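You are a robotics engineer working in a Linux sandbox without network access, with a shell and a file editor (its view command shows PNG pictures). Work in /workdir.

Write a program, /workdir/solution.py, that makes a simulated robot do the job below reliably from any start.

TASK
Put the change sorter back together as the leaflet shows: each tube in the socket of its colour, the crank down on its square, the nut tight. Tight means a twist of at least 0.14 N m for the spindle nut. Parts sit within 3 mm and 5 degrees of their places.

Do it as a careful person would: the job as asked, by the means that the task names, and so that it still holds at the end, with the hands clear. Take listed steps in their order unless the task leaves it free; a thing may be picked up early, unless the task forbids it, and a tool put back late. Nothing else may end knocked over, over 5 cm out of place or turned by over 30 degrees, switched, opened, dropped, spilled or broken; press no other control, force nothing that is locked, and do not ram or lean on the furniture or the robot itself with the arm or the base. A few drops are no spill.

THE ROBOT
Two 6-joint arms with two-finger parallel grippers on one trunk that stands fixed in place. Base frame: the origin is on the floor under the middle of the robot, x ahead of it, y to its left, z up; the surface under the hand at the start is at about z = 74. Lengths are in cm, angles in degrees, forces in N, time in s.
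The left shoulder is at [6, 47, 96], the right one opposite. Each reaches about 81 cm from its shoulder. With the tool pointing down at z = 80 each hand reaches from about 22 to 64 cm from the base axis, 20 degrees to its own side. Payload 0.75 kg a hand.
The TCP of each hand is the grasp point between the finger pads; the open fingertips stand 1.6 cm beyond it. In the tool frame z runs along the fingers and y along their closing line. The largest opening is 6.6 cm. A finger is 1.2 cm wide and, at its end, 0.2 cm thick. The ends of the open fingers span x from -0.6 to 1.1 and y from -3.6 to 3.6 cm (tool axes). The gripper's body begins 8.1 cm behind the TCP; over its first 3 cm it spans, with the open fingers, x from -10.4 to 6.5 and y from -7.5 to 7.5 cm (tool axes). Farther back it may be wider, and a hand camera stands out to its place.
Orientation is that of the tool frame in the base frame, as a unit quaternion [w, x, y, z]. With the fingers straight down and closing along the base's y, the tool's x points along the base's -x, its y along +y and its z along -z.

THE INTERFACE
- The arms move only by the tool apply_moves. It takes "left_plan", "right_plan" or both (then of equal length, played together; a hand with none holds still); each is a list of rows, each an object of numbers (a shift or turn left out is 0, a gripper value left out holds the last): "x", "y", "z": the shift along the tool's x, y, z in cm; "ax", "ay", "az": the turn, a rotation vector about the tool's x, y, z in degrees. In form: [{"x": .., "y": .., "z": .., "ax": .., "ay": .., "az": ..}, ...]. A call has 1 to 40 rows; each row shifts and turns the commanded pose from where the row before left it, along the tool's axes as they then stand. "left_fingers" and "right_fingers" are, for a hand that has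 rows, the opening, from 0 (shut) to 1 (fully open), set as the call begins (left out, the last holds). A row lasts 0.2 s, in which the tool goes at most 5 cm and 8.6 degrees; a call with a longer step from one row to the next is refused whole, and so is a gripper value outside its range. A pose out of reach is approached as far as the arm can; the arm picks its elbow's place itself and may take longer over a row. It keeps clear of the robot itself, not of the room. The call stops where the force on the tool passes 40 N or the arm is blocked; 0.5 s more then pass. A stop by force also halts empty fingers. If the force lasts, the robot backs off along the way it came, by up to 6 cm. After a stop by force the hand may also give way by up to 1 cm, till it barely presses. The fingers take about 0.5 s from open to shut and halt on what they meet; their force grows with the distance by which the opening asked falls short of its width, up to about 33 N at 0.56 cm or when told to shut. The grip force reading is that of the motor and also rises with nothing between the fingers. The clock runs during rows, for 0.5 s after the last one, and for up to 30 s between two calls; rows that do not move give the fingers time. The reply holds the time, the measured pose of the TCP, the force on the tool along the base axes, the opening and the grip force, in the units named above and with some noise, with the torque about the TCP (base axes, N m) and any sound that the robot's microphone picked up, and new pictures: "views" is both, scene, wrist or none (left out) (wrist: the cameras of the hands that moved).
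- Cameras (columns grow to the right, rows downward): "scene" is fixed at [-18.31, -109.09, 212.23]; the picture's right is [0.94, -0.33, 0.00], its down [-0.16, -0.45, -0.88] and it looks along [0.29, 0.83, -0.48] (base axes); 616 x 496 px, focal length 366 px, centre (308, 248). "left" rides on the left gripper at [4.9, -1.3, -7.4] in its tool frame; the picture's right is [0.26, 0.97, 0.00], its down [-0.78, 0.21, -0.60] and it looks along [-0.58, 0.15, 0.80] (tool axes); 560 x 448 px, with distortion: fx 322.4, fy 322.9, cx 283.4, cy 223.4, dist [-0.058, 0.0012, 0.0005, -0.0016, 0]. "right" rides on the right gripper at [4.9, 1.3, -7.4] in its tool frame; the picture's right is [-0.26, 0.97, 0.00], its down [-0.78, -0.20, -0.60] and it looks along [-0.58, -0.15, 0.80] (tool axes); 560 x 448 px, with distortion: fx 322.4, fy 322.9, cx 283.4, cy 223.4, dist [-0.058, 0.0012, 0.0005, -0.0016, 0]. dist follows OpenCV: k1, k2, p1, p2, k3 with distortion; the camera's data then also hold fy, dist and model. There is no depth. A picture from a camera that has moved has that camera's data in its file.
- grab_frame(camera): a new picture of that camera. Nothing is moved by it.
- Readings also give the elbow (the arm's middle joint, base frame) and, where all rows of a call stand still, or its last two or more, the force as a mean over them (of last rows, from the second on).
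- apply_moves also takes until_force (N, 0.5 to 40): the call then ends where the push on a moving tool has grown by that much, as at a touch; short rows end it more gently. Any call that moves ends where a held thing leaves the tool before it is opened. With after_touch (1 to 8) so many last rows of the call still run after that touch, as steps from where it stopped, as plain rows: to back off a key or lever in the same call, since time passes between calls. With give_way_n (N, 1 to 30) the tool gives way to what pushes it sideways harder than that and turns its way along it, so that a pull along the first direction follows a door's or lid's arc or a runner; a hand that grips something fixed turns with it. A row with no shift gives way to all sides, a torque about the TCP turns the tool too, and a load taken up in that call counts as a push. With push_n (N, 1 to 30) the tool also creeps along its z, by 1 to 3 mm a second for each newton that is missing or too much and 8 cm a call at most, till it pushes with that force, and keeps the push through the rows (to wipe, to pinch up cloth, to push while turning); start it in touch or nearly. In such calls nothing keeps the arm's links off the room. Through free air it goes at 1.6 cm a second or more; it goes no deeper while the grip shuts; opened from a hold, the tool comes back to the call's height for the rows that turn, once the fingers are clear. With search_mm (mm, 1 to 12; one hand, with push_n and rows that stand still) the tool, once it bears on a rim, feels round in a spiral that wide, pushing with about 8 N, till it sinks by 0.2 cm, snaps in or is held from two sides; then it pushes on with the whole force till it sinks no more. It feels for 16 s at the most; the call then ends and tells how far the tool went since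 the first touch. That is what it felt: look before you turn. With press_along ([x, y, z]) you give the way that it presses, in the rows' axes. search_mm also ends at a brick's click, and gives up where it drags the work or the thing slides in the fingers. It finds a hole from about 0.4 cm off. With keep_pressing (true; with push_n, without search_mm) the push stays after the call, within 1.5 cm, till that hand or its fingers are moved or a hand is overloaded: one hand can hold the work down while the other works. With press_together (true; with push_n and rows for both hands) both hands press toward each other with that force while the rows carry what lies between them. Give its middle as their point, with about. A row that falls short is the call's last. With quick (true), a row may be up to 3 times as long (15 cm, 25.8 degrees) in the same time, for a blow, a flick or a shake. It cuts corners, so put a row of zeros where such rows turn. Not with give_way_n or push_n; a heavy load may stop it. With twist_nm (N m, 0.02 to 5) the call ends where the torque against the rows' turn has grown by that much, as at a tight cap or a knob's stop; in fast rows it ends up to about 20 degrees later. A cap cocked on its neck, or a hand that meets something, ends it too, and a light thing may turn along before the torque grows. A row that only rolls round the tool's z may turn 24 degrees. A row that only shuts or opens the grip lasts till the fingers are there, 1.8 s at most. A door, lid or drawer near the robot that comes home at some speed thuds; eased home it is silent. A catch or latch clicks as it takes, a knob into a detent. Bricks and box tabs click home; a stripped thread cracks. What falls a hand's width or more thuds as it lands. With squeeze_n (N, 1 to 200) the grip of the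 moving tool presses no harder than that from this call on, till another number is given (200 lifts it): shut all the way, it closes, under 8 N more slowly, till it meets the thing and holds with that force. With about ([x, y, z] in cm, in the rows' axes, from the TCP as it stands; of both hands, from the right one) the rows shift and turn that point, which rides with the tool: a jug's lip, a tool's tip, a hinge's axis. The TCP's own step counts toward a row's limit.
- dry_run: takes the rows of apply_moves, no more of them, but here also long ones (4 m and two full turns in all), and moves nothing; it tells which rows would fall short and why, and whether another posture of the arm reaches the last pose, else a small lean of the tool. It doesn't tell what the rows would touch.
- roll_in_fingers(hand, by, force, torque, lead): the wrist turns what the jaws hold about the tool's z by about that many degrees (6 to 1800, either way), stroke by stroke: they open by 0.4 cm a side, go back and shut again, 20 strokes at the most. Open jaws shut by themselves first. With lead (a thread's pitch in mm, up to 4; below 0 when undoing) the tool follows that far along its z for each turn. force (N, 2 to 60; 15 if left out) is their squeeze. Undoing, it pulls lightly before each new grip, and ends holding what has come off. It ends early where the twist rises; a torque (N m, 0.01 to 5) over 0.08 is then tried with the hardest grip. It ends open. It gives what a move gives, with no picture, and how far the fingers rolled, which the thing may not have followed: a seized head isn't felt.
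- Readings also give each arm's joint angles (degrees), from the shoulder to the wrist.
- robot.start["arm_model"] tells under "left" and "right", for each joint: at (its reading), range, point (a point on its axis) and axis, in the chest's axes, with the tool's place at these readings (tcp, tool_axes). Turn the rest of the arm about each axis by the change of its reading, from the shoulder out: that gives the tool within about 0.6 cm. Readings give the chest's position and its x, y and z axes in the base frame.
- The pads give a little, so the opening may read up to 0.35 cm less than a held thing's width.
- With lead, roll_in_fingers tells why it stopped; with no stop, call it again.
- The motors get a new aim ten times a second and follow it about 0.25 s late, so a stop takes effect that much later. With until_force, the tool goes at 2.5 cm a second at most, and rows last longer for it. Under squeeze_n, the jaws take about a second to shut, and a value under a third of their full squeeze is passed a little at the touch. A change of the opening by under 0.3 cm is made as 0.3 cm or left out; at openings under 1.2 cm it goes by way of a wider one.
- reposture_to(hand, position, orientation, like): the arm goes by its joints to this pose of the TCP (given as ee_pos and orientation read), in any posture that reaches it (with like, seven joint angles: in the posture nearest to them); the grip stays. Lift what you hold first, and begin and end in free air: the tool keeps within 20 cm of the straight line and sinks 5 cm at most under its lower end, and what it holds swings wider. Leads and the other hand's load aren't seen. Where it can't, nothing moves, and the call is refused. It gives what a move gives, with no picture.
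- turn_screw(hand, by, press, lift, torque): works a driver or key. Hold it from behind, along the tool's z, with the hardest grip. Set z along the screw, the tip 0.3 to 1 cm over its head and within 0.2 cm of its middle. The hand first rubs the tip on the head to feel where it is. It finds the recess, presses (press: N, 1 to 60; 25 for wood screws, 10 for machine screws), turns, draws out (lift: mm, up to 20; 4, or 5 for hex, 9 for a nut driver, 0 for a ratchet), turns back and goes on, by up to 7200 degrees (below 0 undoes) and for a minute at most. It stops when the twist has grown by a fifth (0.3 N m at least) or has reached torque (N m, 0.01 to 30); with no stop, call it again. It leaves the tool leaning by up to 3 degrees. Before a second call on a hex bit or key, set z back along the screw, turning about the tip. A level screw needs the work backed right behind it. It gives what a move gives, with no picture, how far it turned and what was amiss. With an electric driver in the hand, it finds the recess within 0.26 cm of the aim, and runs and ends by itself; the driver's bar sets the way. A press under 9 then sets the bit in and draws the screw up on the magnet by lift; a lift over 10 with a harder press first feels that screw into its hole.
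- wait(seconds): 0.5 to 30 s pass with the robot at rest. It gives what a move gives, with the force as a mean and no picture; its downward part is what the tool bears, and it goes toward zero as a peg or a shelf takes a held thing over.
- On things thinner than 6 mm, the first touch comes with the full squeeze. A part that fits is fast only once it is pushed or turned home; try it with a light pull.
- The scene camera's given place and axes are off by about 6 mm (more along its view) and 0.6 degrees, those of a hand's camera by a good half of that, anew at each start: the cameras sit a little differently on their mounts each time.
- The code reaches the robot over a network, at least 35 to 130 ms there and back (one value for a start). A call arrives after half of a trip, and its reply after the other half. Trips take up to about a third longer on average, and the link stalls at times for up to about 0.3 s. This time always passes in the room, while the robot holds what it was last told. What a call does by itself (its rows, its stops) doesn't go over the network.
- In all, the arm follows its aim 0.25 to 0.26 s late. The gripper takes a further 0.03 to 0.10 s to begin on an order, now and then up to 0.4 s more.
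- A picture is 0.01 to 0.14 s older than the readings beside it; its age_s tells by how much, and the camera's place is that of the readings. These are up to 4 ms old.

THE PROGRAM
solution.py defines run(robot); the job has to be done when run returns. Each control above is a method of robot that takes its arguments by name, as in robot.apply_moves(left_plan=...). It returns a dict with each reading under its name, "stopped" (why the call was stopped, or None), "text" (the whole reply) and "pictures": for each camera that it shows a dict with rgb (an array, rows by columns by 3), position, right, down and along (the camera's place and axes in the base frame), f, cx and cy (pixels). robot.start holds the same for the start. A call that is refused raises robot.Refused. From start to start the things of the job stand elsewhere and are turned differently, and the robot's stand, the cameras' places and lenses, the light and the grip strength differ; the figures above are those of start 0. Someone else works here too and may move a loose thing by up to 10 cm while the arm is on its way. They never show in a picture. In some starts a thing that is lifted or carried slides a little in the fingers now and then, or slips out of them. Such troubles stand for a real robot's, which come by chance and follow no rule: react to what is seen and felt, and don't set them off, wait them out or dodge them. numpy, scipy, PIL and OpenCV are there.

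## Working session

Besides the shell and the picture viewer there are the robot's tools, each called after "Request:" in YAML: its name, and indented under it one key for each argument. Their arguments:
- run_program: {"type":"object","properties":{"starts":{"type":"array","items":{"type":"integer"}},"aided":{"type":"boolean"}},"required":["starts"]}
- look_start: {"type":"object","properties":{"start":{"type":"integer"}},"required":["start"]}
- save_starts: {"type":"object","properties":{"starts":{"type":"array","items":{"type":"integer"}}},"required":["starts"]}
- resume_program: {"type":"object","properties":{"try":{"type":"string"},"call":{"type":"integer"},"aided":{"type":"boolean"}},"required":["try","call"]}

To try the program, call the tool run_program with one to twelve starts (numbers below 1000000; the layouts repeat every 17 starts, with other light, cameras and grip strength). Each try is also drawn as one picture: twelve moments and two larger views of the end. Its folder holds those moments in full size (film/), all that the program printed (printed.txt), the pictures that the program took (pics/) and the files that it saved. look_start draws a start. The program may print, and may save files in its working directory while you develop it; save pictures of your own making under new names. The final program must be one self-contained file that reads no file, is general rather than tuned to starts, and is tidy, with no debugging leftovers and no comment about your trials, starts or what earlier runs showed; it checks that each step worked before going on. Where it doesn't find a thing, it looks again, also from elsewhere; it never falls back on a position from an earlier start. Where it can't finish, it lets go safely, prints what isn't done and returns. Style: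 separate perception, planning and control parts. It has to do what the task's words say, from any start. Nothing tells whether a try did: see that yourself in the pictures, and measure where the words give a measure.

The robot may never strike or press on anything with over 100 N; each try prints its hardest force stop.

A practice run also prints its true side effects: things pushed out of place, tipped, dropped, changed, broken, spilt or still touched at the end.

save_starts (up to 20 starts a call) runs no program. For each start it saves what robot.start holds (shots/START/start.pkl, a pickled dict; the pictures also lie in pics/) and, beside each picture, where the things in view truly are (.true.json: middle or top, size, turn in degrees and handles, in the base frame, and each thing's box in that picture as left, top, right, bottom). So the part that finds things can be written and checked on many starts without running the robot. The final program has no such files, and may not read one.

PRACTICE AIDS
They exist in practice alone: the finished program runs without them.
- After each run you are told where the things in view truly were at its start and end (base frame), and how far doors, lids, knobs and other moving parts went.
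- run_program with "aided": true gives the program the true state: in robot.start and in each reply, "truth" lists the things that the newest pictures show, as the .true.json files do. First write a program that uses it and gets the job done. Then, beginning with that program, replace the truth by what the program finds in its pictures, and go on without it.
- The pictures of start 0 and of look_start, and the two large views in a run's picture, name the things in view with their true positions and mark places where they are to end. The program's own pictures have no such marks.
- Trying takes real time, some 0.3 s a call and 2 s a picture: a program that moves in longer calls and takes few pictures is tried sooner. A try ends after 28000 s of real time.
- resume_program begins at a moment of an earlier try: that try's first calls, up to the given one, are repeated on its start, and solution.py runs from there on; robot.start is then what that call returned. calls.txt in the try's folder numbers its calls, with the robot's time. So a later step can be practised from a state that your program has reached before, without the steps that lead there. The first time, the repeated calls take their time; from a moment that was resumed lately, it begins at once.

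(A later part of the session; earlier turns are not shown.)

```bash
cd /workdir; cat src/a_geometry.py; cat src/c_robot.py
```

```text
"""Puts the change sorter together: tubes, shield, rail, bowl, disc, crank, nut.

Lengths are in cm and angles in degrees. A pose is a 4 x 4 matrix; a twist is a
shift followed by a rotation vector in radians.
"""
from collections import namedtuple
from itertools import permutations, product

import cv2
import numpy as np
from scipy.spatial.transform import Rotation


# =============================================================================
# Geometry
# =============================================================================

def turn(axis, degrees):
    """Pose, or array of poses, turned about a coordinate axis."""
    angle = np.radians(degrees)
    i, j = {'x': (1, 2), 'y': (2, 0), 'z': (0, 1)}[axis]
    pose = np.tile(np.eye(4), np.shape(angle) + (1, 1))
    pose[..., i, i] = pose[..., j, j] = np.cos(angle)
    pose[..., j, i] = np.sin(angle)
    pose[..., i, j] = -np.sin(angle)
    return pose


def shift(x=0.0, y=0.0, z=0.0):
    """Pose, or array of poses, shifted along the coordinate axes."""
    offset = np.stack(np.broadcast_arrays(x, y, z), -1)
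    pose = np.tile(np.eye(4), offset.shape[:-1] + (1, 1))
    pose[..., :3, 3] = offset
    return pose


DOWN = turn('y', 180)


def inverse(pose):
    return np.linalg.inv(pose)


def transform(pose, points):
    """Points (n x 3) carried by a pose, or by each of an array of poses."""
    return points @ np.swapaxes(pose[..., :3, :3], -1, -2) + pose[..., None, :3, 3]


def about(point, pose):
    """A turn, or array of turns, about this point in place of the origin."""
    return shift(*point) @ pose @ shift(*np.negative(point))


def twist_pose(twist):
    pose = shift(*twist[:3])
    pose[:3, :3] = cv2.Rodrigues(np.array(twist[3:], float))[0]
    return pose


def pose_twist(pose):
    return np.r_[pose[:3, 3], Rotation.from_matrix(pose[:3, :3]).as_rotvec()]


def adjoint(pose):
    """Matrix that takes a twist from the axes of a pose to those of its parent."""
    rotation = pose[:3, :3]
    matrix = np.zeros((6, 6))
    matrix[:3, :3] = matrix[3:, 3:] = rotation
    matrix[:3, 3:] = np.cross(pose[:3, 3], rotation.T).T
    return matrix


def gap(first, second):
    """Distance and angle between two poses."""
    twist = pose_twist(inverse(first) @ second)
    return np.linalg.norm(twist[:3]), np.degrees(np.linalg.norm(twist[3:]))


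def yaw_of(pose):
    return np.degrees(np.arctan2(pose[1, 0], pose[0, 0]))


def lean_of(pose):
    """Angle between the z axis of a pose and the vertical."""
    return np.degrees(np.arccos(np.clip(pose[..., 2, 2], -1, 1)))


def wrap(degrees, period=360):
    return (degrees + period / 2) % period - period / 2


def unit(vectors):
    return vectors / np.maximum(np.linalg.norm(vectors, axis=-1, keepdims=True), 1e-9)


Box = namedtuple('Box', 'x y z colour bevel', defaults=[0.03])
Ring = namedtuple('Ring', 'centre inner outer z colour bevel', defaults=[0.03])
Hole = namedtuple('Hole', 'centre radius z')
Outline = namedtuple('Outline', 'points tangents outward rim colours probes')


class Shape:
    """A rigid body made of boxes and upright rings, sampled along its edges."""

    def __init__(self, step, *pieces):
        self.step = step
        self.edges, self.walls, self.boxes, self.rings = [], [], [], []
        for piece in pieces:
            {Box: self._add_box, Ring: self._add_ring, Hole: self._add_hole}[type(piece)](*piece)
        self.edges = np.vstack(self.edges)
        self.walls = np.vstack(self.walls or [np.zeros((0, 5))])
        self.boxes = np.reshape(self.boxes, (-1, 8))
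        self.rings = np.reshape(self.rings, (-1, 7))
        points = self.edges[:, :3]
        self.low, self.high = points.min(0), points.max(0)
        self.centre, self.radius = (self.low + self.high) / 2, np.linalg.norm(self.high - self.low) / 2
        self.samples = points[np.unique(np.round(points / 1.3), axis=0, return_index=True)[1]]

    def _stations(self, low, high):
        count = max(1, round((high - low) / self.step))
        return low + (np.arange(count) + 0.5) / count * (high - low)

    def _add_edge(self, points, tangent, first_normal, second_normal, bevel, colour):
        vectors = np.broadcast_arrays(points, tangent, first_normal, second_normal)
        self.edges.append(np.hstack([*vectors, np.tile([bevel, colour], (len(points), 1))]))

    def _add_box(self, x, y, z, colour, bevel):
        limits, axes = np.sort([x, y, z], axis=1).astype(float), np.eye(3)
        self.boxes.append([*limits[:, 0], *limits[:, 1], bevel, colour])
        for along, i, j in product(range(3), (0, 1), (0, 1)):
            u, v = (along + 1) % 3, (along + 2) % 3
            low, high = limits[along]
            if high - low >= 0.35:
                points = (self._stations(low + bevel, high - bevel)[:, None] * axes[along]
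                          + limits[u, i] * axes[u] + limits[v, j] * axes[v])
                self._add_edge(points, axes[along], (2 * i - 1) * axes[u], (2 * j - 1) * axes[v],
                               bevel, colour)

    def _add_circle(self, centre, radius, z, up, outward, bevel, colour):
        count = max(14, round(2 * np.pi * radius / self.step))
        radial = turn('z', np.arange(count) * 360 / count)[:, :3, 0]
        self._add_edge(np.r_[centre, z] + radius * radial, np.cross([0, 0, 1], radial),
                       [0, 0, up], outward * radial, bevel, colour)

    def _add_ring(self, centre, inner, outer, z, colour, bevel):
        self.rings.append([*centre, *z, inner, outer, bevel])
        for level, up in zip(z, (-1, 1)):
            self._add_circle(centre, outer, level, up, 1, bevel, colour)
            if inner > 0:
                self._add_circle(centre, inner, level, up, -1, 0, ANY)
        levels = self._stations(z[0] + bevel, z[1] - bevel)
        self.walls.append([[*centre, level, outer, colour] for level in levels])

    def _add_hole(self, centre, radius, z):
        self._add_circle(centre, radius, z, 1, -1, 0, ANY)

    def outline(self, eye):
        """Edge points that face the eye; rim marks those on a silhouette."""
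        points, tangents, first, second, bevel, colours = np.split(self.edges, [3, 6, 9, 12, 13], 1)
        sight = unit(eye - points)
        faces = np.stack([(first * sight).sum(1) > 0, (second * sight).sum(1) > 0])
        rim, facing = faces[0] != faces[1], faces.any(0)
        middle = unit(first + second)
        outward = unit(np.cross(tangents, sight))
        outward *= np.sign((outward * middle).sum(1, keepdims=True))
        points = points + bevel * (np.where(rim[:, None], outward, middle) - first - second)
        probes = points + (0.04 + 0.3 * bevel) * middle
        groups = [[column[facing] for column in (points, tangents, outward, rim, colours[:, 0], probes)]]

        offset = eye[:2] - self.walls[:, :2]
        ratio = self.walls[:, 3] / np.maximum(np.linalg.norm(offset, axis=1), 1e-6)
        walls, offset, ratio = self.walls[ratio < 0.83], offset[ratio < 0.83], ratio[ratio < 0.83]
        for side in (-1, 1):
            angle = np.arctan2(offset[:, 1], offset[:, 0]) + side * np.arccos(ratio)
            outward = np.c_[np.cos(angle), np.sin(angle), 0 * angle]
            points = walls[:, :3] + walls[:, 3:4] * outward
            groups.append([points, np.tile([0, 0, 1.0], (len(walls), 1)), outward,
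                           np.ones(len(walls), bool), walls[:, 4], points + 0.04 * outward])
        return Outline(*map(np.concatenate, zip(*groups)))

    def hides(self, points, eye):
        """Which of the points this body hides from the eye."""
        ray = eye - points
        ray[np.abs(ray) < 1e-9] = 1e-9
        hidden = np.zeros(len(points), bool)
        for box in self.boxes[self.boxes[:, 7] != GLASS]:
            inset = 0.3 * box[6]
            low, high = (box[:3] + inset - points) / ray, (box[3:6] - inset - points) / ray
            hidden |= (np.maximum(np.minimum(low, high).max(1), 0)
                       < np.minimum(np.maximum(low, high).min(1), 1))
        a = (ray[:, :2] ** 2).sum(1)
        for x, y, bottom, top, inner, outer, bevel in self.rings:
            offset = points[:, :2] - [x, y]
            b, c = (offset * ray[:, :2]).sum(1), (offset ** 2).sum(1)
            root = np.sqrt(np.maximum(b * b - a * (c - outer ** 2), 0))
            low = (bottom + 0.3 * bevel - points[:, 2]) / ray[:, 2]
            high = (top - 0.3 * bevel - points[:, 2]) / ray[:, 2]
            enter = np.maximum(np.maximum(np.minimum(low, high), (-b - root) / a), 0)
            leave = np.minimum(np.minimum(np.maximum(low, high), (-b + root) / a), 1)
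            widest = np.maximum(a * enter ** 2 + 2 * b * enter, a * leave ** 2 + 2 * b * leave) + c
            hidden |= (enter < leave) & (widest > inner ** 2)
        return hidden

    def resting(self, angles):
        """Poses of the body, over the origin of a floor, rolled about x by each of the angles."""
        poses = about((0, 0, self.centre[2]), turn('x', np.array(angles, float)))
        return shift(z=-transform(poses, self.edges[:, :3])[..., 2].min(-1)) @ poses

    def distance(self, points):
        """Signed distance from each point to the body."""
        def outside(excess):
            return np.linalg.norm(np.maximum(excess, 0), axis=1) + np.minimum(excess.max(1), 0)

        nearest = np.full(len(points), np.inf)
        for box in self.boxes:
            nearest = np.minimum(nearest, outside(np.maximum(box[:3] - points, points - box[3:6])))
        for x, y, bottom, top, inner, outer, _ in self.rings:
            radial = np.hypot(points[:, 0] - x, points[:, 1] - y)
            excess = np.c_[np.maximum(radial - outer, inner - radial if inner else -outer),
                           np.maximum(bottom - points[:, 2], points[:, 2] - top)]
            nearest = np.minimum(nearest, outside(excess))
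        return nearest


# =============================================================================
# Model of the robot
# =============================================================================

HANDS = ('left', 'right')
OTHER_HAND = {'left': 'right', 'right': 'left'}
SIDE = {'left': 1, 'right': -1}
SHOULDER = {'left': np.array([6, 47, 96.0]), 'right': np.array([6, -47, 96.0])}
ELBOW_OFFSET, LINK_LENGTH, HAND_LENGTH = 5.955, 30.0, 19.975
UPPER_ARM, KINK = np.hypot(ELBOW_OFFSET, LINK_LENGTH), np.arctan2(ELBOW_OFFSET, LINK_LENGTH)
JOINT_AXES = 'zyyzyz'
LINKS = [shift(), shift(ELBOW_OFFSET, 0, LINK_LENGTH), shift(z=LINK_LENGTH),
         shift(), shift(), shift(z=HAND_LENGTH)]
# The working range keeps away from the joint stops and the singular postures.
JOINT_LOW = np.array([-110, -70, 25, -120, 8, -170.0])
JOINT_HIGH = np.array([110, 70, 150, 120, 123, 170.0])
# Torque, in N cm, that bends each joint by a degree.
JOINT_STIFFNESS = np.array([140, 140, 140, 35, 35, 35])
FULL_OPENING = 6.6
CAMERA_MOUNT = {'left': twist_pose([4.8351, -1.3047, -7.3153, -0.5433, -0.4182, 1.2638]),
                'right': twist_pose([4.8365, 1.3097, -7.4198, -0.4483, -0.5821, 1.7600])}

# Sections of a finger: z, then the spans in x and, from the pad outward, in y.
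FINGER_SECTIONS = np.array([[1.62, -0.26, 0.74, 0.00, 0.15], [-3.5, -2.10, 1.80, 0.50, 2.47],
                            [-4.4, -2.50, 2.60, 0.55, 2.55], [-5.1, -2.70, 2.65, 0.55, 2.55],
                            [-7.3, -2.00, 1.90, 0.55, 2.55]])
# Balls that cover the gripper's body and the wrist: x, y, z, radius.
BODY_BALLS = np.array(
    [(x, y, -8.6, 1.8) for x in (-1.1, 1.5) for y in np.linspace(-6.4, 6.4, 7)]
    + [(x, y, z, 1.7) for x, z in ((5.4, -8.0), (4.0, -9.5)) for y in (-1.4, 1.4)]
    + [(x, y, -11.7, 2.7) for x in (-9.7, -7.2, -4.7) for y in (-1.0, 1.0)]
    + [(-0.7, 0, -12.0, 3.6), (0, 0, -16.0, 4.0), (0, 0, -20.0, 4.2)])
# The plate that both arms stand on.
PLINTH = Shape(9, Box((-30, 18.5), (-70, 70), (70, 82.5), BLACK))


def joint_margin(joints):
    """Degrees left to the nearest end of the working range."""
    return np.minimum(joints - JOINT_LOW, JOINT_HIGH - joints).min(-1)


def spare_reach(joints):
    """How much farther from the shoulder the wrist can go."""
    def reach(elbow):
        return (UPPER_ARM + LINK_LENGTH) * np.cos((np.radians(elbow) - KINK) / 2)

    return reach(JOINT_LOW[2]) - reach(joints[..., 2])


def joint_loads(joints):
    """Lever of the arm's weight at each joint, as a share of its greatest."""
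    q = np.radians(np.moveaxis(joints, -1, 0))
    upper, fore = np.sin(q[1] + 0.2), np.sin(q[1] + q[2])
    reach = np.cos(q[1] + q[2]) * np.cos(q[3]) * np.sin(q[4]) + fore * np.cos(q[4])
    roll = -fore * np.sin(q[3]) * np.sin(q[4])
    pitch = fore * np.cos(q[3]) * np.cos(q[4]) + np.cos(q[1] + q[2]) * np.sin(q[4])
    return np.stack([0 * fore, 0.55 * upper + 0.38 * fore + 0.07 * reach,
                     0.85 * fore + 0.15 * reach, roll, pitch, 0 * fore], -1)


def finger_corners(opening, levels):
    """Corners of both fingers' sections at these levels, as finger x level x corner x 3."""
    z, *spans = FINGER_SECTIONS[::-1].T
    x_low, x_high, y_low, y_high = (np.interp(levels, z, span) for span in spans)
    corners = np.array([[x, y + opening / 2, levels]
                        for x in (x_low, (x_low + x_high) / 2, x_high) for y in (y_low, y_high)])
    corners = corners.transpose(2, 0, 1)
    return np.stack([corners, corners * [1, -1, 1]])


def hand_balls(opening, coarse=False):
    """Balls, in the tool's axes, that cover the whole hand."""
    if coarse:
        middles = finger_corners(opening, np.array([0.8, -2, -5])).mean(2).reshape(-1, 3)
        return np.vstack([np.c_[middles, [0.9, 1.8, 2.5] * 2], BODY_BALLS])
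    tips = finger_corners(opening, np.r_[1.62:-3:-0.65, -3.5:-7.5:-0.9]).reshape(-1, 3)
    return np.vstack([np.c_[tips, np.interp(-tips[:, 2], [-1.6, 1, 5], [0, 0.05, 0.4])], BODY_BALLS])


def joint_twists(frames):
    """Twist of the tool, in base axes, for one degree of each joint."""
    axes = [frame[:3, 'xyz'.index(axis)] for frame, axis in zip(frames, JOINT_AXES)]
    points = [frame[:3, 3] for frame in frames]
    return np.radians(np.c_[np.cross(points, axes), axes].T)


class Linkage:
    """Relates an arm's joint readings to the poses of its links."""

    def __init__(self, hand):
        self.hand = hand
        # By joint: a fixed offset, a give in proportion to its load, and a passing flex.
        self.errors = np.zeros((3, 6))

    def _error(self, joints):
        offsets, give, flex = self.errors
        return offsets + give * joint_loads(joints) + flex

    def chain(self, joints):
        """Frames of the six joints, and the tool's pose."""
        frames, pose = [], shift(*SHOULDER[self.hand])
        for axis, angle, link in zip(JOINT_AXES, np.moveaxis(joints + self._error(joints), -1, 0), LINKS):
            frames.append(pose @ turn(axis, angle))
            pose = frames[-1] @ link
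        return frames, pose

    def tool(self, joints):
        return self.chain(joints)[1]

    def solve(self, pose, least_elbow=0):
        """Joint angles that come nearest to a pose, or to each of an array of poses."""
        wrist = pose[..., :3, 3] - HAND_LENGTH * pose[..., :3, 2] - SHOULDER[self.hand]
        cosine = ((wrist ** 2).sum(-1) - UPPER_ARM ** 2 - LINK_LENGTH ** 2) / (2 * UPPER_ARM * LINK_LENGTH)
        bend = np.maximum(np.arccos(np.clip(cosine, -1, 1)), np.radians(least_elbow) - KINK)
        waist = np.degrees(np.arctan2(wrist[..., 1], wrist[..., 0]))
        shoulder = np.degrees(np.arctan2(np.hypot(wrist[..., 0], wrist[..., 1]), wrist[..., 2]) - KINK
                              - np.arctan2(LINK_LENGTH * np.sin(bend), UPPER_ARM + LINK_LENGTH * np.cos(bend)))
        elbow = np.degrees(bend + KINK)
        rest = turn('y', -shoulder - elbow) @ turn('z', -waist) @ pose
        angles = np.stack([waist, shoulder, elbow, np.degrees(np.arctan2(rest[..., 1, 2], rest[..., 0, 2])),
                           lean_of(rest), np.degrees(np.arctan2(rest[..., 2, 1], -rest[..., 2, 0]))], -1)
        return angles - self._error(angles - self.errors[0])

    def stretch(self, joints):
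        """The way of the joints, as a unit vector, that takes the wrist straight away from the shoulder."""
        frames = self.chain(joints)[0]
        outward = unit(frames[3][:3, 3] - SHOULDER[self.hand])
        return unit(np.linalg.lstsq(joint_twists(frames), np.r_[outward, 0, 0, 0], rcond=None)[0])

    def balls(self, joints, carried):
        """Centres and radii of balls on the arm's links and of those that the tool carries."""
        frames, tool = self.chain(joints)
        shoulder, elbow, wrist = (frames[i][..., None, :3, 3] for i in (1, 2, 3))
        share = np.linspace(0, 1, 7)[:-1, None]
        centres = [transform(tool, carried[:, :3]), elbow + share * (wrist - elbow),
                   shoulder + share[3:] * (elbow - shoulder)]
        return np.concatenate(centres, -2), np.r_[carried[:, 3], np.full(9, 4.0)]

    def bend(self, joints, point):
        """Degrees by which each joint has to be led ahead to press down with 1 N at a point."""
        twists = np.degrees(joint_twists(self.chain(joints)[0]))
        return -(twists[2] + np.cross(twists[3:].T, point)[:, 2]) / JOINT_STIFFNESS

    def line(self, start, goal, step, angle_step):
        """Joint angles in a straight line to the goal, so close that the tool moves a step at most."""
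        tools = self.tool(np.linspace(start, goal, 9))
        moves = [gap(a, b) for a, b in zip(tools, tools[1:])]
        count = int(8 * (np.max(moves, 0) / [step, angle_step]).max()) + 1
        return np.linspace(start, goal, count + 1)[1:]


def read_joints(hand, reply):
    """Joint angles that best fit all of a reply's rounded readings."""
    waist, shoulder, _, elbow, roll, pitch, spin = reply[hand + '_joint angles']
    sign = -SIDE[hand]
    joints = np.array([sign * waist, shoulder, elbow, sign * roll, pitch, sign * spin])
    frames, tool = Linkage(hand).chain(joints)
    twists = joint_twists(frames)
    rows, misses = [np.eye(6) / 0.04], [np.zeros(6)]
    for key, point, used, spread in (('_ee_pos', tool[:3, 3], 6, 0.01),
                                     ('_elbow', frames[2][:3, 3], 2, 0.04)):
        motion = twists[:3] + np.cross(twists[3:].T, point).T
        rows.append(motion * (np.arange(6) < used) / spread)
        misses.append((reply[hand + key] - point) / spread)
    return joints + np.linalg.lstsq(np.vstack(rows), np.concatenate(misses), rcond=None)[0]
```

```bash
cd /workdir; cat src/d_world.py
```

```text
# =============================================================================
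# Perception: where the hands and the parts truly are
# =============================================================================

TABLE_LEVEL = 74.0
WORK_AREA = np.array([[16, -56], [86, 62]])
TABLE_SPOTS = np.array([(x, y, 0) for x in np.arange(19, 83, 3.0) for y in np.arange(-52, 58, 3.0)])


def covariance(lengths, angles):
    """Covariance of a twist with these standard deviations."""
    return np.diag(np.r_[np.broadcast_to(lengths, 3), np.radians(np.broadcast_to(angles, 3))] ** 2)


def on_table(length, angle, pose=np.eye(4)):
    """Covariance of a part at this pose that may slide and turn on the table."""
    tilt = 0.05 if is_standing(pose) else 3
    carry = np.kron(np.eye(2), pose[:3, :3].T)
    return carry @ covariance((length, length, tilt / 20), (tilt, tilt, angle)) @ carry.T


def upright(pose):
    """The pose stood upright at z = 0."""
    return shift(*pose[:2, 3]) @ turn('z', yaw_of(pose))


def is_standing(pose):
    """Whether a part at this pose over the table stands on it as it should."""
    return lean_of(pose) < 5 and abs(pose[2, 3]) < 0.2


class World:
    """A Kalman filter over the errors of both arms and the poses of the parts.

    Each pose is kept in the frame of its holder: the table, a hand or another part.
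    """

    OFFSETS = np.array([1.3, 0.6, 0.6, 2.7, 2.2, 3.2])
    GIVE = np.array([0, 0.4, 0.6, 0.3, 0.3, 0])
    FLEX = np.array([0.1, 0.1, 0.12, 0.15, 0.15, 0.15])
    FLEX_TRAVEL = 40.0
    MODEL_ERROR = covariance(0.012, 0.12)
    TIP_ERROR = covariance((1.0, 1.0, 0.25), 90)       # how far the TCP is from where it is read

    def __init__(self, start):
        cameras = [hand + ' camera' for hand in HANDS]
        sizes = {**dict.fromkeys(HANDS, 18), **dict.fromkeys(['table', *cameras, *PARTS], 6)}
        ends = np.cumsum(list(sizes.values()))
        self.slots = {name: slice(end - size, end) for (name, size), end in zip(sizes.items(), ends)}
        self.spread = np.zeros((ends[-1],) * 2)
        self.linkages = {hand: Linkage(hand) for hand in HANDS}
        self.holders, self.poses, self.joints, self.openings = {}, {}, {}, {}
        self.put('table', None, shift(z=TABLE_LEVEL), covariance((0, 0, 0.3), 0))
        for hand, camera in zip(HANDS, cameras):
            self.put(camera, hand, CAMERA_MOUNT[hand], covariance(0.25, 0.4))
            self.joints[hand] = read_joints(hand, start)
            self._block(hand)[:] = np.diag(np.r_[self.OFFSETS, self.GIVE, self.FLEX] ** 2)
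            self.observe(None, hand, self.pose(hand), np.linalg.inv(self.TIP_ERROR))
        self.read(start)

    def _block(self, name):
        return self.spread[self.slots[name], self.slots[name]]

    def _map(self, name, rows):
        """Makes the errors of one name this linear function of all the errors."""
        change = np.eye(len(self.spread))
        change[self.slots[name]] = rows
        self.spread = change @ self.spread @ change.T

    def read(self, reply):
        """Takes in the readings of a reply."""
        for hand in HANDS:
            joints = read_joints(hand, reply)
            kept = np.exp(-np.abs(joints - self.joints[hand]).max() / self.FLEX_TRAVEL)
            self.linkages[hand].errors[2] *= kept
            self._map(hand, np.eye(len(self.spread))[self.slots[hand]] * np.repeat([1, 1, kept], 6)[:, None])
            self._block(hand)[12:, 12:] += np.diag(self.FLEX ** 2) * (1 - kept ** 2)
            self.joints[hand], self.openings[hand] = joints, reply[hand + '_gripper_width']

    def locate(self, name):
        """A pose in the base frame, and the twist there that each of the errors gives it."""
        motion = np.zeros((6, len(self.spread)))
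        if name is None:
            return np.eye(4), motion
        if name in HANDS:
            frames, pose = self.linkages[name].chain(self.joints[name])
            twists = joint_twists(frames)
            motion[:, self.slots[name]] = np.hstack([twists, twists * joint_loads(self.joints[name]), twists])
        else:
            holder, motion = self.locate(self.holders[name])
            pose = holder @ self.poses[name]
            motion[:, self.slots[name]] = adjoint(pose)
        return pose, motion

    def between(self, frame, name):
        """A pose in the frame of another, and the twist in its own axes that each error gives it."""
        (origin, origin_motion), (pose, motion) = self.locate(frame), self.locate(name)
        return inverse(origin) @ pose, adjoint(inverse(pose)) @ (motion - origin_motion)

    def pose(self, name, frame=None):
        return self.between(frame, name)[0]

    def doubt(self, name, frame=None):
        """Covariance of a pose in the frame of another."""
        motion = self.between(frame, name)[1]
        return motion @ self.spread @ motion.T

    def knows(self, name):
        """Whether the place of a thing, and of all that holds it, is known."""
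        return name is None or name in HANDS or (name in self.holders and self.knows(self.holders[name]))

    def parts(self):
        return [name for name in PARTS if self.knows(name)]

    def put(self, name, holder, pose, spread):
        self.holders[name], self.poses[name] = holder, pose
        self._map(name, 0)
        self._block(name)[:] = spread

    def forget(self, name):
        del self.holders[name], self.poses[name]

    def loosen(self, name, spread):
        self._block(name)[:] += spread

    def play(self, name, slide, give=0.0):
        """Covariance of how a held part slides and swings on the pads, and how they give."""
        carry = adjoint(inverse(self.poses[name]) @ shift(z=0.7))
        return carry @ covariance((slide, give, slide), (10 * give, 25 * slide, 10 * give)) @ carry.T

    def hand_over(self, name, holder, spread):
        """Gives a part, where it is, to another holder."""
        self.poses[name], motion = self.between(holder, name)
        self.holders[name] = holder
        self._map(name, motion)
        self.loosen(name, spread)

    def observe(self, frame, name, pose, information, gradient=0):
        """Takes in what is known of a pose in the frame of another."""
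        total, identity = np.zeros(len(self.spread)), np.eye(len(self.spread))
        for _ in range(3):
            estimate, motion = self.between(frame, name)
            pull = motion.T @ (gradient - information @ pose_twist(inverse(pose) @ estimate))
            damping = np.linalg.inv(identity + self.spread @ motion.T @ information @ motion)
            step = damping @ (self.spread @ pull - total)
            total += step
            for hand in HANDS:
                self.linkages[hand].errors += step[self.slots[hand]].reshape(3, 6)
            for body in self.poses:
                self.poses[body] = self.poses[body] @ twist_pose(step[self.slots[body]])
        spread = damping @ self.spread
        self.spread = (spread + spread.T) / 2

    def take_in(self, hand, name, sighting):
        """Takes in a sighting by a hand's camera, trusting it no more than the models deserve."""
        share = np.linalg.inv(np.eye(6) + sighting.information @ self.MODEL_ERROR)
        self.observe(hand + ' camera', name, sighting.pose, share @ sighting.information, share @ sighting.gradient)

    def balls(self, hand):
        """Centres and radii of balls that cover an arm, without its fingers."""
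        return self.linkages[hand].balls(self.joints[hand], BODY_BALLS)


def is_good(seen):
    return seen is not None and seen.edges > 0.42 and seen.colours > np.interp(seen.edges, [0.45, 0.6], [0.5, 0.25])


def is_bad(seen):
    if seen.shown < 0.55:
        return seen.shown > 0.3 and seen.edges < 0.25
    return seen.edges < 0.4 or (seen.edges < 0.55 and seen.colours < 0.25)


def worth_of(seen):
    return seen.edges * seen.colours * seen.shown ** 0.3


def in_line_with(shape, pose, bodies):
    """Those of the bodies, in a camera's frame, that may hide some of a body at this pose."""
    middle, chosen = transform(pose, shape.centre[None])[0], []
    for body, place in bodies:
        centre = transform(place, body.centre[None])[0]
        nearest = middle * np.clip(centre @ middle / (middle @ middle), 0, 1)
        if np.linalg.norm(centre - nearest) < shape.radius + body.radius:
            chosen.append((body, place))
    return chosen


class Search:
    """Seeks a lost part in any pose, on the table or on other things, in pictures from different places."""

    # camera: its pose over the table; rays: to the patches of the part's key colour; areas: theirs, at 1 cm;
    # channels: how blue the bare table looks, the saturation and the brightness, each by a telling difference.
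    View = namedtuple('View', 'picture camera rays areas channels')
    # host: what holds the part, if it has fallen into a seat, else the table.
    Fit = namedtuple('Fit', 'worth pose host sure')
    CAMERA_ERROR, GUESS_ERROR = covariance(0.12, 0.3), covariance(0.3, 4)

    def __init__(self, world, name, random):
        self.world, self.part, self.random = world, PARTS[name], random
        self.seats = [SEATS[name], STAND_SEAT] if name == 'shield' else [SEATS[name]]
        self.origin = self.focus = transform(world.pose(name, 'table'), self.part.shape.centre[None])[0]
        self.views, self.bodies, self.leads = [], [], []
        rolls = range(0, 360 if self.part.symmetry == 360 else 181, 30)
        pitches = (0, -22, 22) if self.part.symmetry > 90 else (0,)
        self.turns = np.array([turn('z', yaw) @ turn('y', pitch) @ turn('x', roll)
                               for yaw, pitch, roll in product(range(0, 360, 20), pitches, rolls)])

    def likely_places(self, count):
        """Points over the table, round and under the focus, at which to look for the part."""
        return np.c_[self.random.normal(self.focus[:2], 4.5, (count, 2)),
                     self.random.uniform(1, self.focus[2] + 2, count)]

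    def others(self, view, pose):
        """The known parts that may hide the lost one at this pose, in the camera's frame."""
        table = inverse(view.camera)
        return in_line_with(self.part.shape, table @ pose, [(shape, table @ place) for shape, place in self.bodies])

    def room(self, points):
        """Least distance from the points to the table and to the known parts."""
        return min(points[:, 2].min(),
                   *(shape.distance(transform(inverse(pose), points)).min() for shape, pose in self.bodies))

    def view_of(self, picture):
        camera = self.world.pose(picture.hand + ' camera', 'table')
        bare = np.isinf(picture.cover).astype(np.uint8)
        for shape, pose in self.bodies:
            points = transform(inverse(camera) @ pose, shape.samples)
            if unit(points)[:, 2].max() > 0.55:
                cv2.fillConvexPoly(bare, cv2.convexHull(picture.lens.project(points).astype(np.int32)), 0)
        bare = cv2.erode(bare, np.ones((7, 7), np.uint8))
        middles, areas = (np.concatenate([column[:6] for column in columns]) for columns in
                          zip(picture.blobs(self.part.key[0]), picture.blobs(self.part.key[0], bare)))
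        red, green, blue = cv2.split(cv2.GaussianBlur(picture.image, (0, 0), 1.5))
        channels = cv2.merge([np.where(bare, (blue - red) / (red + green + blue + 1e-3), np.nan) / 0.012,
                              picture.hsv[..., 1] / 0.06, np.log(picture.hsv[..., 2] + 0.02) / 0.5])
        return self.View(picture, camera, unit(picture.lens.rays(middles)) @ camera[:3, :3].T,
                         areas / picture.lens.focal.prod(), channels)

    def seeds(self):
        """Points, with their covariances, at which the newest rays cross earlier ones; the likeliest first."""
        new, slack, crossings = self.views[0], self.part.key[2] + 0.2, []
        for old in self.views[1:]:
            eyes = np.array([new.camera[:3, 3], old.camera[:3, 3]])
            for i, j in product(range(len(new.rays)), range(len(old.rays))):
                rays = np.array([new.rays[i], old.rays[j]])
                across = np.eye(3) - rays[:, None] * rays[:, :, None]
                doubt = np.linalg.pinv(across.sum(0))
                point = doubt @ np.einsum('kij,kj->i', across, eyes)
                miss = np.linalg.norm(across[0] @ (point - eyes[0]))
                shares = np.array([new.areas[i], old.areas[j]]) * ((point - eyes) ** 2).sum(1) / self.part.patch
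                if (rays[0] @ rays[1] < 0.98 and miss < 1.5 * slack and -2 < point[2] < 24 and shares.max() > 0.1
                        and (point[:2] > WORK_AREA[0] - 5).all() and (point[:2] < WORK_AREA[1] + 5).all()):
                    cost = (miss / slack + np.abs(np.log(shares)).mean() + abs(self.room(point[None]) - 1.5) / 3
                            + np.linalg.norm((point - self.origin)[:2]) / 12)
                    crossings.append((cost, point, doubt * slack ** 2))
        seeds = []
        for _, point, doubt in sorted(crossings, key=lambda crossing: crossing[0]):
            if all(np.linalg.norm(point - other) > 2 * slack for other, _ in seeds):
                seeds.append((point, doubt))
        return seeds[:3]

    def marks_worth(self, view, pose):
        """How well a picture shows the marks of the part at this pose; below 0 if they are lacking."""
        lens, pose, worth = view.picture.lens, inverse(view.camera) @ pose, 0
        for channel, higher, lower, normals in self.part.marks:
            points = transform(pose, np.array([higher, lower]))
            shown = (((unit(inverse(pose)[:3, 3] - higher) * normals).sum(1) > 0.4)
                     & lens.sees(points, view.picture.cover).all(0))
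            first, second = sample(view.channels, lens.project(points))[..., channel]
            worth += 0.3 * np.nansum(np.clip(first - second - 0.25, -1, 1)[shown]) / max(shown.sum(), 4)
        return worth

    def guesses(self, point, doubt):
        """The poses about a seed, with their covariances, that best match the newest picture."""
        shape, key, view = self.part.shape, shift(*self.part.key[1]), self.views[0]
        poses = shift(*point) @ self.turns @ inverse(key)
        lowest = transform(poses, shape.samples)[..., 2].min(1)
        guesses = []
        for pose in poses[lowest > -0.2 * shape.radius - 1.5 * doubt[2, 2] ** 0.5]:
            spread = covariance(0, 9)
            spread[:3, :3] = pose[:3, :3].T @ doubt @ pose[:3, :3]
            spread = adjoint(key) @ spread @ adjoint(key).T
            near, score = seek_outline(shape, inverse(view.camera) @ pose, spread, view.picture,
                                       self.others(view, pose), self.random)
            guesses.append((score + self.marks_worth(view, view.camera @ near), view.camera @ near, spread))
        return [guess[1:] for guess in sorted(guesses, key=lambda guess: -guess[0])[:16]]

    def refine(self, pose, spread, homes):
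        """Fits a guess to all the pictures, twice over."""
        shape = self.part.shape
        for widening in (1, 0.3):
            doubt, sightings = widening * spread, []
            for view in self.views[::-1]:
                expected, doubt = inverse(view.camera) @ pose, doubt + self.CAMERA_ERROR
                others = self.others(view, pose)
                near, score = seek_outline(shape, expected, doubt, view.picture, others, self.random)
                seen = fit_outline(shape, near, expected, doubt, view.picture, others) if np.isfinite(score) else None
                sightings += [seen] if seen else []
                if is_good(seen):
                    pose, doubt = view.camera @ seen.pose, np.linalg.inv(np.linalg.inv(doubt) + seen.information)
        marks = sum(self.marks_worth(view, pose) for view in self.views)
        worths = np.array([worth_of(seen) for seen in sightings if is_good(seen)])
        host = next((host for host, home in homes.items()
                     if gap(home, pose)[0] < 0.5 and lean_of(pose) < 8), 'table')
        marked = marks > 0.08 or not self.part.marks or host != 'table'
        sure = (worths > 0.36).sum() >= 2 if marked else marks >= 0 and (worths > 0.55).sum() >= 3
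        self.log.append((marks, sightings))
        return self.Fit(marks + sum(map(worth_of, sightings)) + 0.03 * pose[2, 2], pose, host,
                        sure and not any(map(is_bad, sightings)))

    def add(self, picture):
        """Takes in a picture; returns the fit of the part, once it is sure."""
        world = self.world
        self.bodies = [(PARTS[name].shape, world.pose(name, 'table')) for name in world.parts()]
        self.views = [self.view_of(picture), *self.views[:2]]
        homes = {seat.host: world.pose(seat.host, 'table') @ seat.pose for seat in self.seats if world.knows(seat.host)}
        guesses = [(pose, self.GUESS_ERROR) for pose in (*homes.values(), *self.leads)]
        guesses += [guess for seed in self.seeds() for guess in self.guesses(*seed)]
        self.log = []
        fits = [self.refine(*guess, homes) for guess in guesses]
        self.log = list(zip(fits, self.log))
        fits = [fit for fit in sorted(fits, key=lambda fit: -fit.worth)
                if fit.worth > 0.7 and abs(self.room(transform(fit.pose, self.part.shape.edges[:, :3]))) < 0.5]
        self.leads = [fit.pose for fit in fits[:3]]
        self.focus = transform(fits[0].pose, self.part.shape.centre[None])[0] if fits else self.origin
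        return fits[0] if fits and fits[0].sure else None


class Vision:
    """Finds the parts in the hand cameras' pictures and keeps the world up to date."""

    def __init__(self, world, start):
        self.world = world
        self.lenses = {hand: Lens(start['pictures'][hand]) for hand in HANDS}
        self.greys = {hand: [] for hand in HANDS}
        self.misses = dict.fromkeys(PARTS, 0)
        self.last_poses = {'base': shift(45, 0, TABLE_LEVEL)}
        self.searches = {}
        self.fitted = {}        # the parts that are done, with the poses on the base in which they were left
        self.random = np.random.default_rng(0)
        world.put('shield', 'stand', STAND_SEAT.pose, covariance((0.3, 0.05, 0.03), (2, 0.3, 0.5)))
        self.log = []

    def develop(self, hand, data):
        """The picture that a hand's camera has just taken, by the table's colour in its first ones."""
        lens, rgb, greys, cover = self.lenses[hand], data['rgb'], self.greys[hand], self.cover(hand)
        if len(greys) < 5:
            spots = transform(self.world.pose('table', hand + ' camera'), TABLE_SPOTS[TABLE_SPOTS[:, 0] < 68])
            spots = spots[lens.sees(spots, cover) & (np.linalg.norm(spots, axis=1) > 25)]
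            if len(spots) > 35:
                greys.append(np.median(sample(cv2.blur(rgb, (5, 5)), lens.project(spots)[None])[0], 0))
        return Picture(hand, lens, rgb, np.median(greys or rgb[np.isinf(cover)], 0), cover)

    def cover(self, hand):
        """Depth of the robot at each pixel of a hand's camera."""
        world, camera = self.world, hand + ' camera'
        centres, radii = world.balls(OTHER_HAND[hand])
        return self.lenses[hand].cover([(world.pose(each, camera), world.openings[each]) for each in HANDS], 3,
                                       zip(transform(inverse(world.pose(camera)), centres), radii))

    def calibrate(self, picture):
        """Finds how the camera sits on its hand from the empty fingers."""
        world, hand = self.world, picture.hand
        fingers, expected = Fingers(world.openings[hand]), world.pose(hand, hand + ' camera')
        spread = world.doubt(hand, hand + ' camera') + World.MODEL_ERROR
        picture.cover = np.full_like(picture.cover, np.inf)
        pose, _ = seek_outline(fingers, expected, spread, picture, (), self.random)
        sighting = fit_outline(fingers, pose, expected, spread, picture, (), (12, 6, 3))
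        if sighting and sighting.edges > 0.5:
            world.take_in(hand, hand, sighting)
        picture.cover = self.cover(hand)

    def others(self, picture, name, pose):
        """The parts that may hide some of a part at this pose, in the camera's frame."""
        world = self.world
        places = {other: world.pose(other, picture.hand + ' camera') for other in world.parts() if other != name}
        places.update({other: pose @ world.poses[other] for other in world.poses if world.holders[other] == name})
        return in_line_with(PARTS[name].shape, pose, [(PARTS[other].shape, place) for other, place in places.items()])

    def sight(self, picture, name, slack=0):
        """Fits a known part to the picture, near where it is thought to be."""
        camera, shape = picture.hand + ' camera', PARTS[name].shape
        expected = self.world.pose(name, camera)
        spread = self.world.doubt(name, camera) + 4 * World.MODEL_ERROR + slack
        others = self.others(picture, name, expected)
        pose, score = seek_outline(shape, expected, spread, picture, others, self.random)
        return fit_outline(shape, pose, expected, spread, picture, others) if np.isfinite(score) else None

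    def track(self, picture, name):
        """Follows a part; tells if it is where it should be, or None if the picture cannot tell."""
        world = self.world
        if np.linalg.norm(world.pose(name, picture.hand + ' camera')[:3, 3]) > 62:
            return None
        seen = self.sight(picture, name)
        if seen is None or seen.shown < 0.12:
            return None
        if name not in self.fitted and (seen.edges < 0.58 or not is_good(seen)):
            holder = world.holders[name]
            slack = (world.play(name, 0.3, 0.03) if holder in HANDS else
                     on_table(0.8, 6, world.poses[name]) if holder == 'table' else covariance(0.35, 5))
            loose = self.sight(picture, name, slack)
            if is_good(loose) and loose.shown > 0.3 and loose.edges > seen.edges + 0.09:
                world.loosen(name, slack)
                seen = loose
        self.log.append((picture.hand, name, seen))
        if is_good(seen):
            world.take_in(picture.hand, name, seen)
            return True
        return False if is_bad(seen) else None

    def seeds(self, picture, name, level):
        """Places at this level over the table, not yet taken, at which the picture shows a part's key colour."""
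        world, colour = self.world, PARTS[name].key[0]
        camera = world.pose(picture.hand + ' camera', 'table')
        middles, areas = picture.blobs(colour)
        rays = picture.lens.rays(middles) @ camera[:3, :3].T
        depths = (level - camera[2, 3]) / np.minimum(rays[:, 2], -1e-3)
        places = camera[:3, 3] + depths[:, None] * rays
        shares = areas * (depths / picture.lens.focal[0]) ** 2 / PARTS[name].patch
        usable = ((depths < 70) & (shares > 0.15) & (shares < 3.5)
                  & ((places[:, :2] > WORK_AREA[0]) & (places[:, :2] < WORK_AREA[1])).all(1))
        for other in world.parts():
            if other != name:
                local, shape = transform(world.pose('table', other), places), PARTS[other].shape
                usable &= ((local < shape.low - 0.3) | (local > shape.high + 0.3))[:, :2].any(1)
        return places[usable][:4]

    def guesses(self, picture, name):
        """Poses on the table near which a part may stand; one that was lost may not have moved."""
        part, key = PARTS[name], np.array(PARTS[name].key[1])
        for place, yaw in product(self.seeds(picture, name, key[2]), range(0, part.symmetry, 20)):
            yield shift(*place) @ turn('z', yaw) @ shift(*-key)
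        if name in self.last_poses:
            yield upright(self.last_poses[name])

    def discover(self, picture, name):
        """The best sighting of a part anywhere on the table."""
        part, camera = PARTS[name], picture.hand + ' camera'
        table, table_doubt = self.world.pose('table', camera), self.world.doubt('table', camera)
        key, slack, guesses = shift(*part.key[1]), part.key[2], []
        for guess in self.guesses(picture, name):
            carry, ray = adjoint(inverse(guess)), unit(inverse(table @ guess @ key)[:3, 3])
            free = carry @ table_doubt @ carry.T + on_table(30, 9, guess)
            across = (np.eye(3) - np.outer(ray, ray)) @ adjoint(inverse(key))[:3] / slack
            spread = np.linalg.inv(np.linalg.inv(free) + across.T @ across)
            others = self.others(picture, name, table @ guess)
            guesses.append((*seek_outline(part.shape, table @ guess, spread, picture, others, self.random),
                            spread, others))
        sightings = []
        for pose, _, spread, others in sorted(guesses, key=lambda guess: -guess[1])[:3]:
            pose, _ = seek_outline(part.shape, pose, spread / 3, picture, others, self.random)
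            sightings.append(fit_outline(part.shape, pose, pose, spread, picture, others))
        return max(filter(None, sightings), key=worth_of, default=None)

    def find(self, picture, name):
        """Seeks a part anywhere on the table; tells if it was found."""
        world, seen = self.world, self.discover(picture, name)
        shown, colours = (0.4, 0.5) if name == 'base' else (0.8, 0.7)
        if not is_good(seen) or seen.shown < shown or seen.colours < colours:
            return False
        world.put(name, 'table', upright(world.pose(picture.hand + ' camera', 'table') @ seen.pose), on_table(20, 30))
        world.take_in(picture.hand, name, seen)
        return True

    def retrieve(self, picture, name):
        """Goes on with the search for a lost part; tells if it was found."""
        fit = self.searches[name].add(picture)
        if fit:
            if fit.host == 'table' and is_standing(fit.pose):
                self.world.put(name, 'table', upright(fit.pose), on_table(0.3, 3))
            else:
                self.world.put(name, fit.host, self.world.pose('table', fit.host) @ fit.pose, covariance(0.2, 2.5))
            del self.searches[name]
            note('found', name, fit.host, fit.pose[:3, 3], 'z', fit.pose[:3, 2], 'yaw', yaw_of(fit.pose), fit.worth)
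        return bool(fit)

    def lose(self, name):
        """Forgets where a part is; one that can be picked up may have come to lie in any pose."""
        note('lose', name)
        world = self.world
        poses = {each: world.pose(each) for each in world.parts()}
        if name in SEATS:
            self.searches[name] = Search(world, name, self.random)
        world.forget(name)
        self.last_poses.update({each: pose for each, pose in poses.items() if not world.knows(each)})
        self.misses[name] = 0

    def update(self, pictures):
        """Follows the known parts and seeks the missing ones; returns the names of those seen."""
        world, verdicts = self.world, {}
        for picture in pictures:
            for name in PARTS:
                if world.knows(name):
                    verdicts.setdefault(name, []).append(self.track(picture, name))
                elif name not in (*world.poses, *self.searches) and (name == 'base' or world.knows('base')):
                    verdicts.setdefault(name, []).append(self.find(picture, name) or None)
            for name in list(self.searches) if world.knows('base') else ():
                verdicts.setdefault(name, []).append(self.retrieve(picture, name) or None)
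        if 'rail' in self.fitted and any(verdicts.get('rail', ())):
            verdicts['base'].append(True)       # the rail shows where the base is, which it largely hides
        for name, verdict in verdicts.items():
            self.misses[name] = 0 if any(verdict) else self.misses[name] + verdict.count(False)
        return {name for name, verdict in verdicts.items() if any(verdict)}
```

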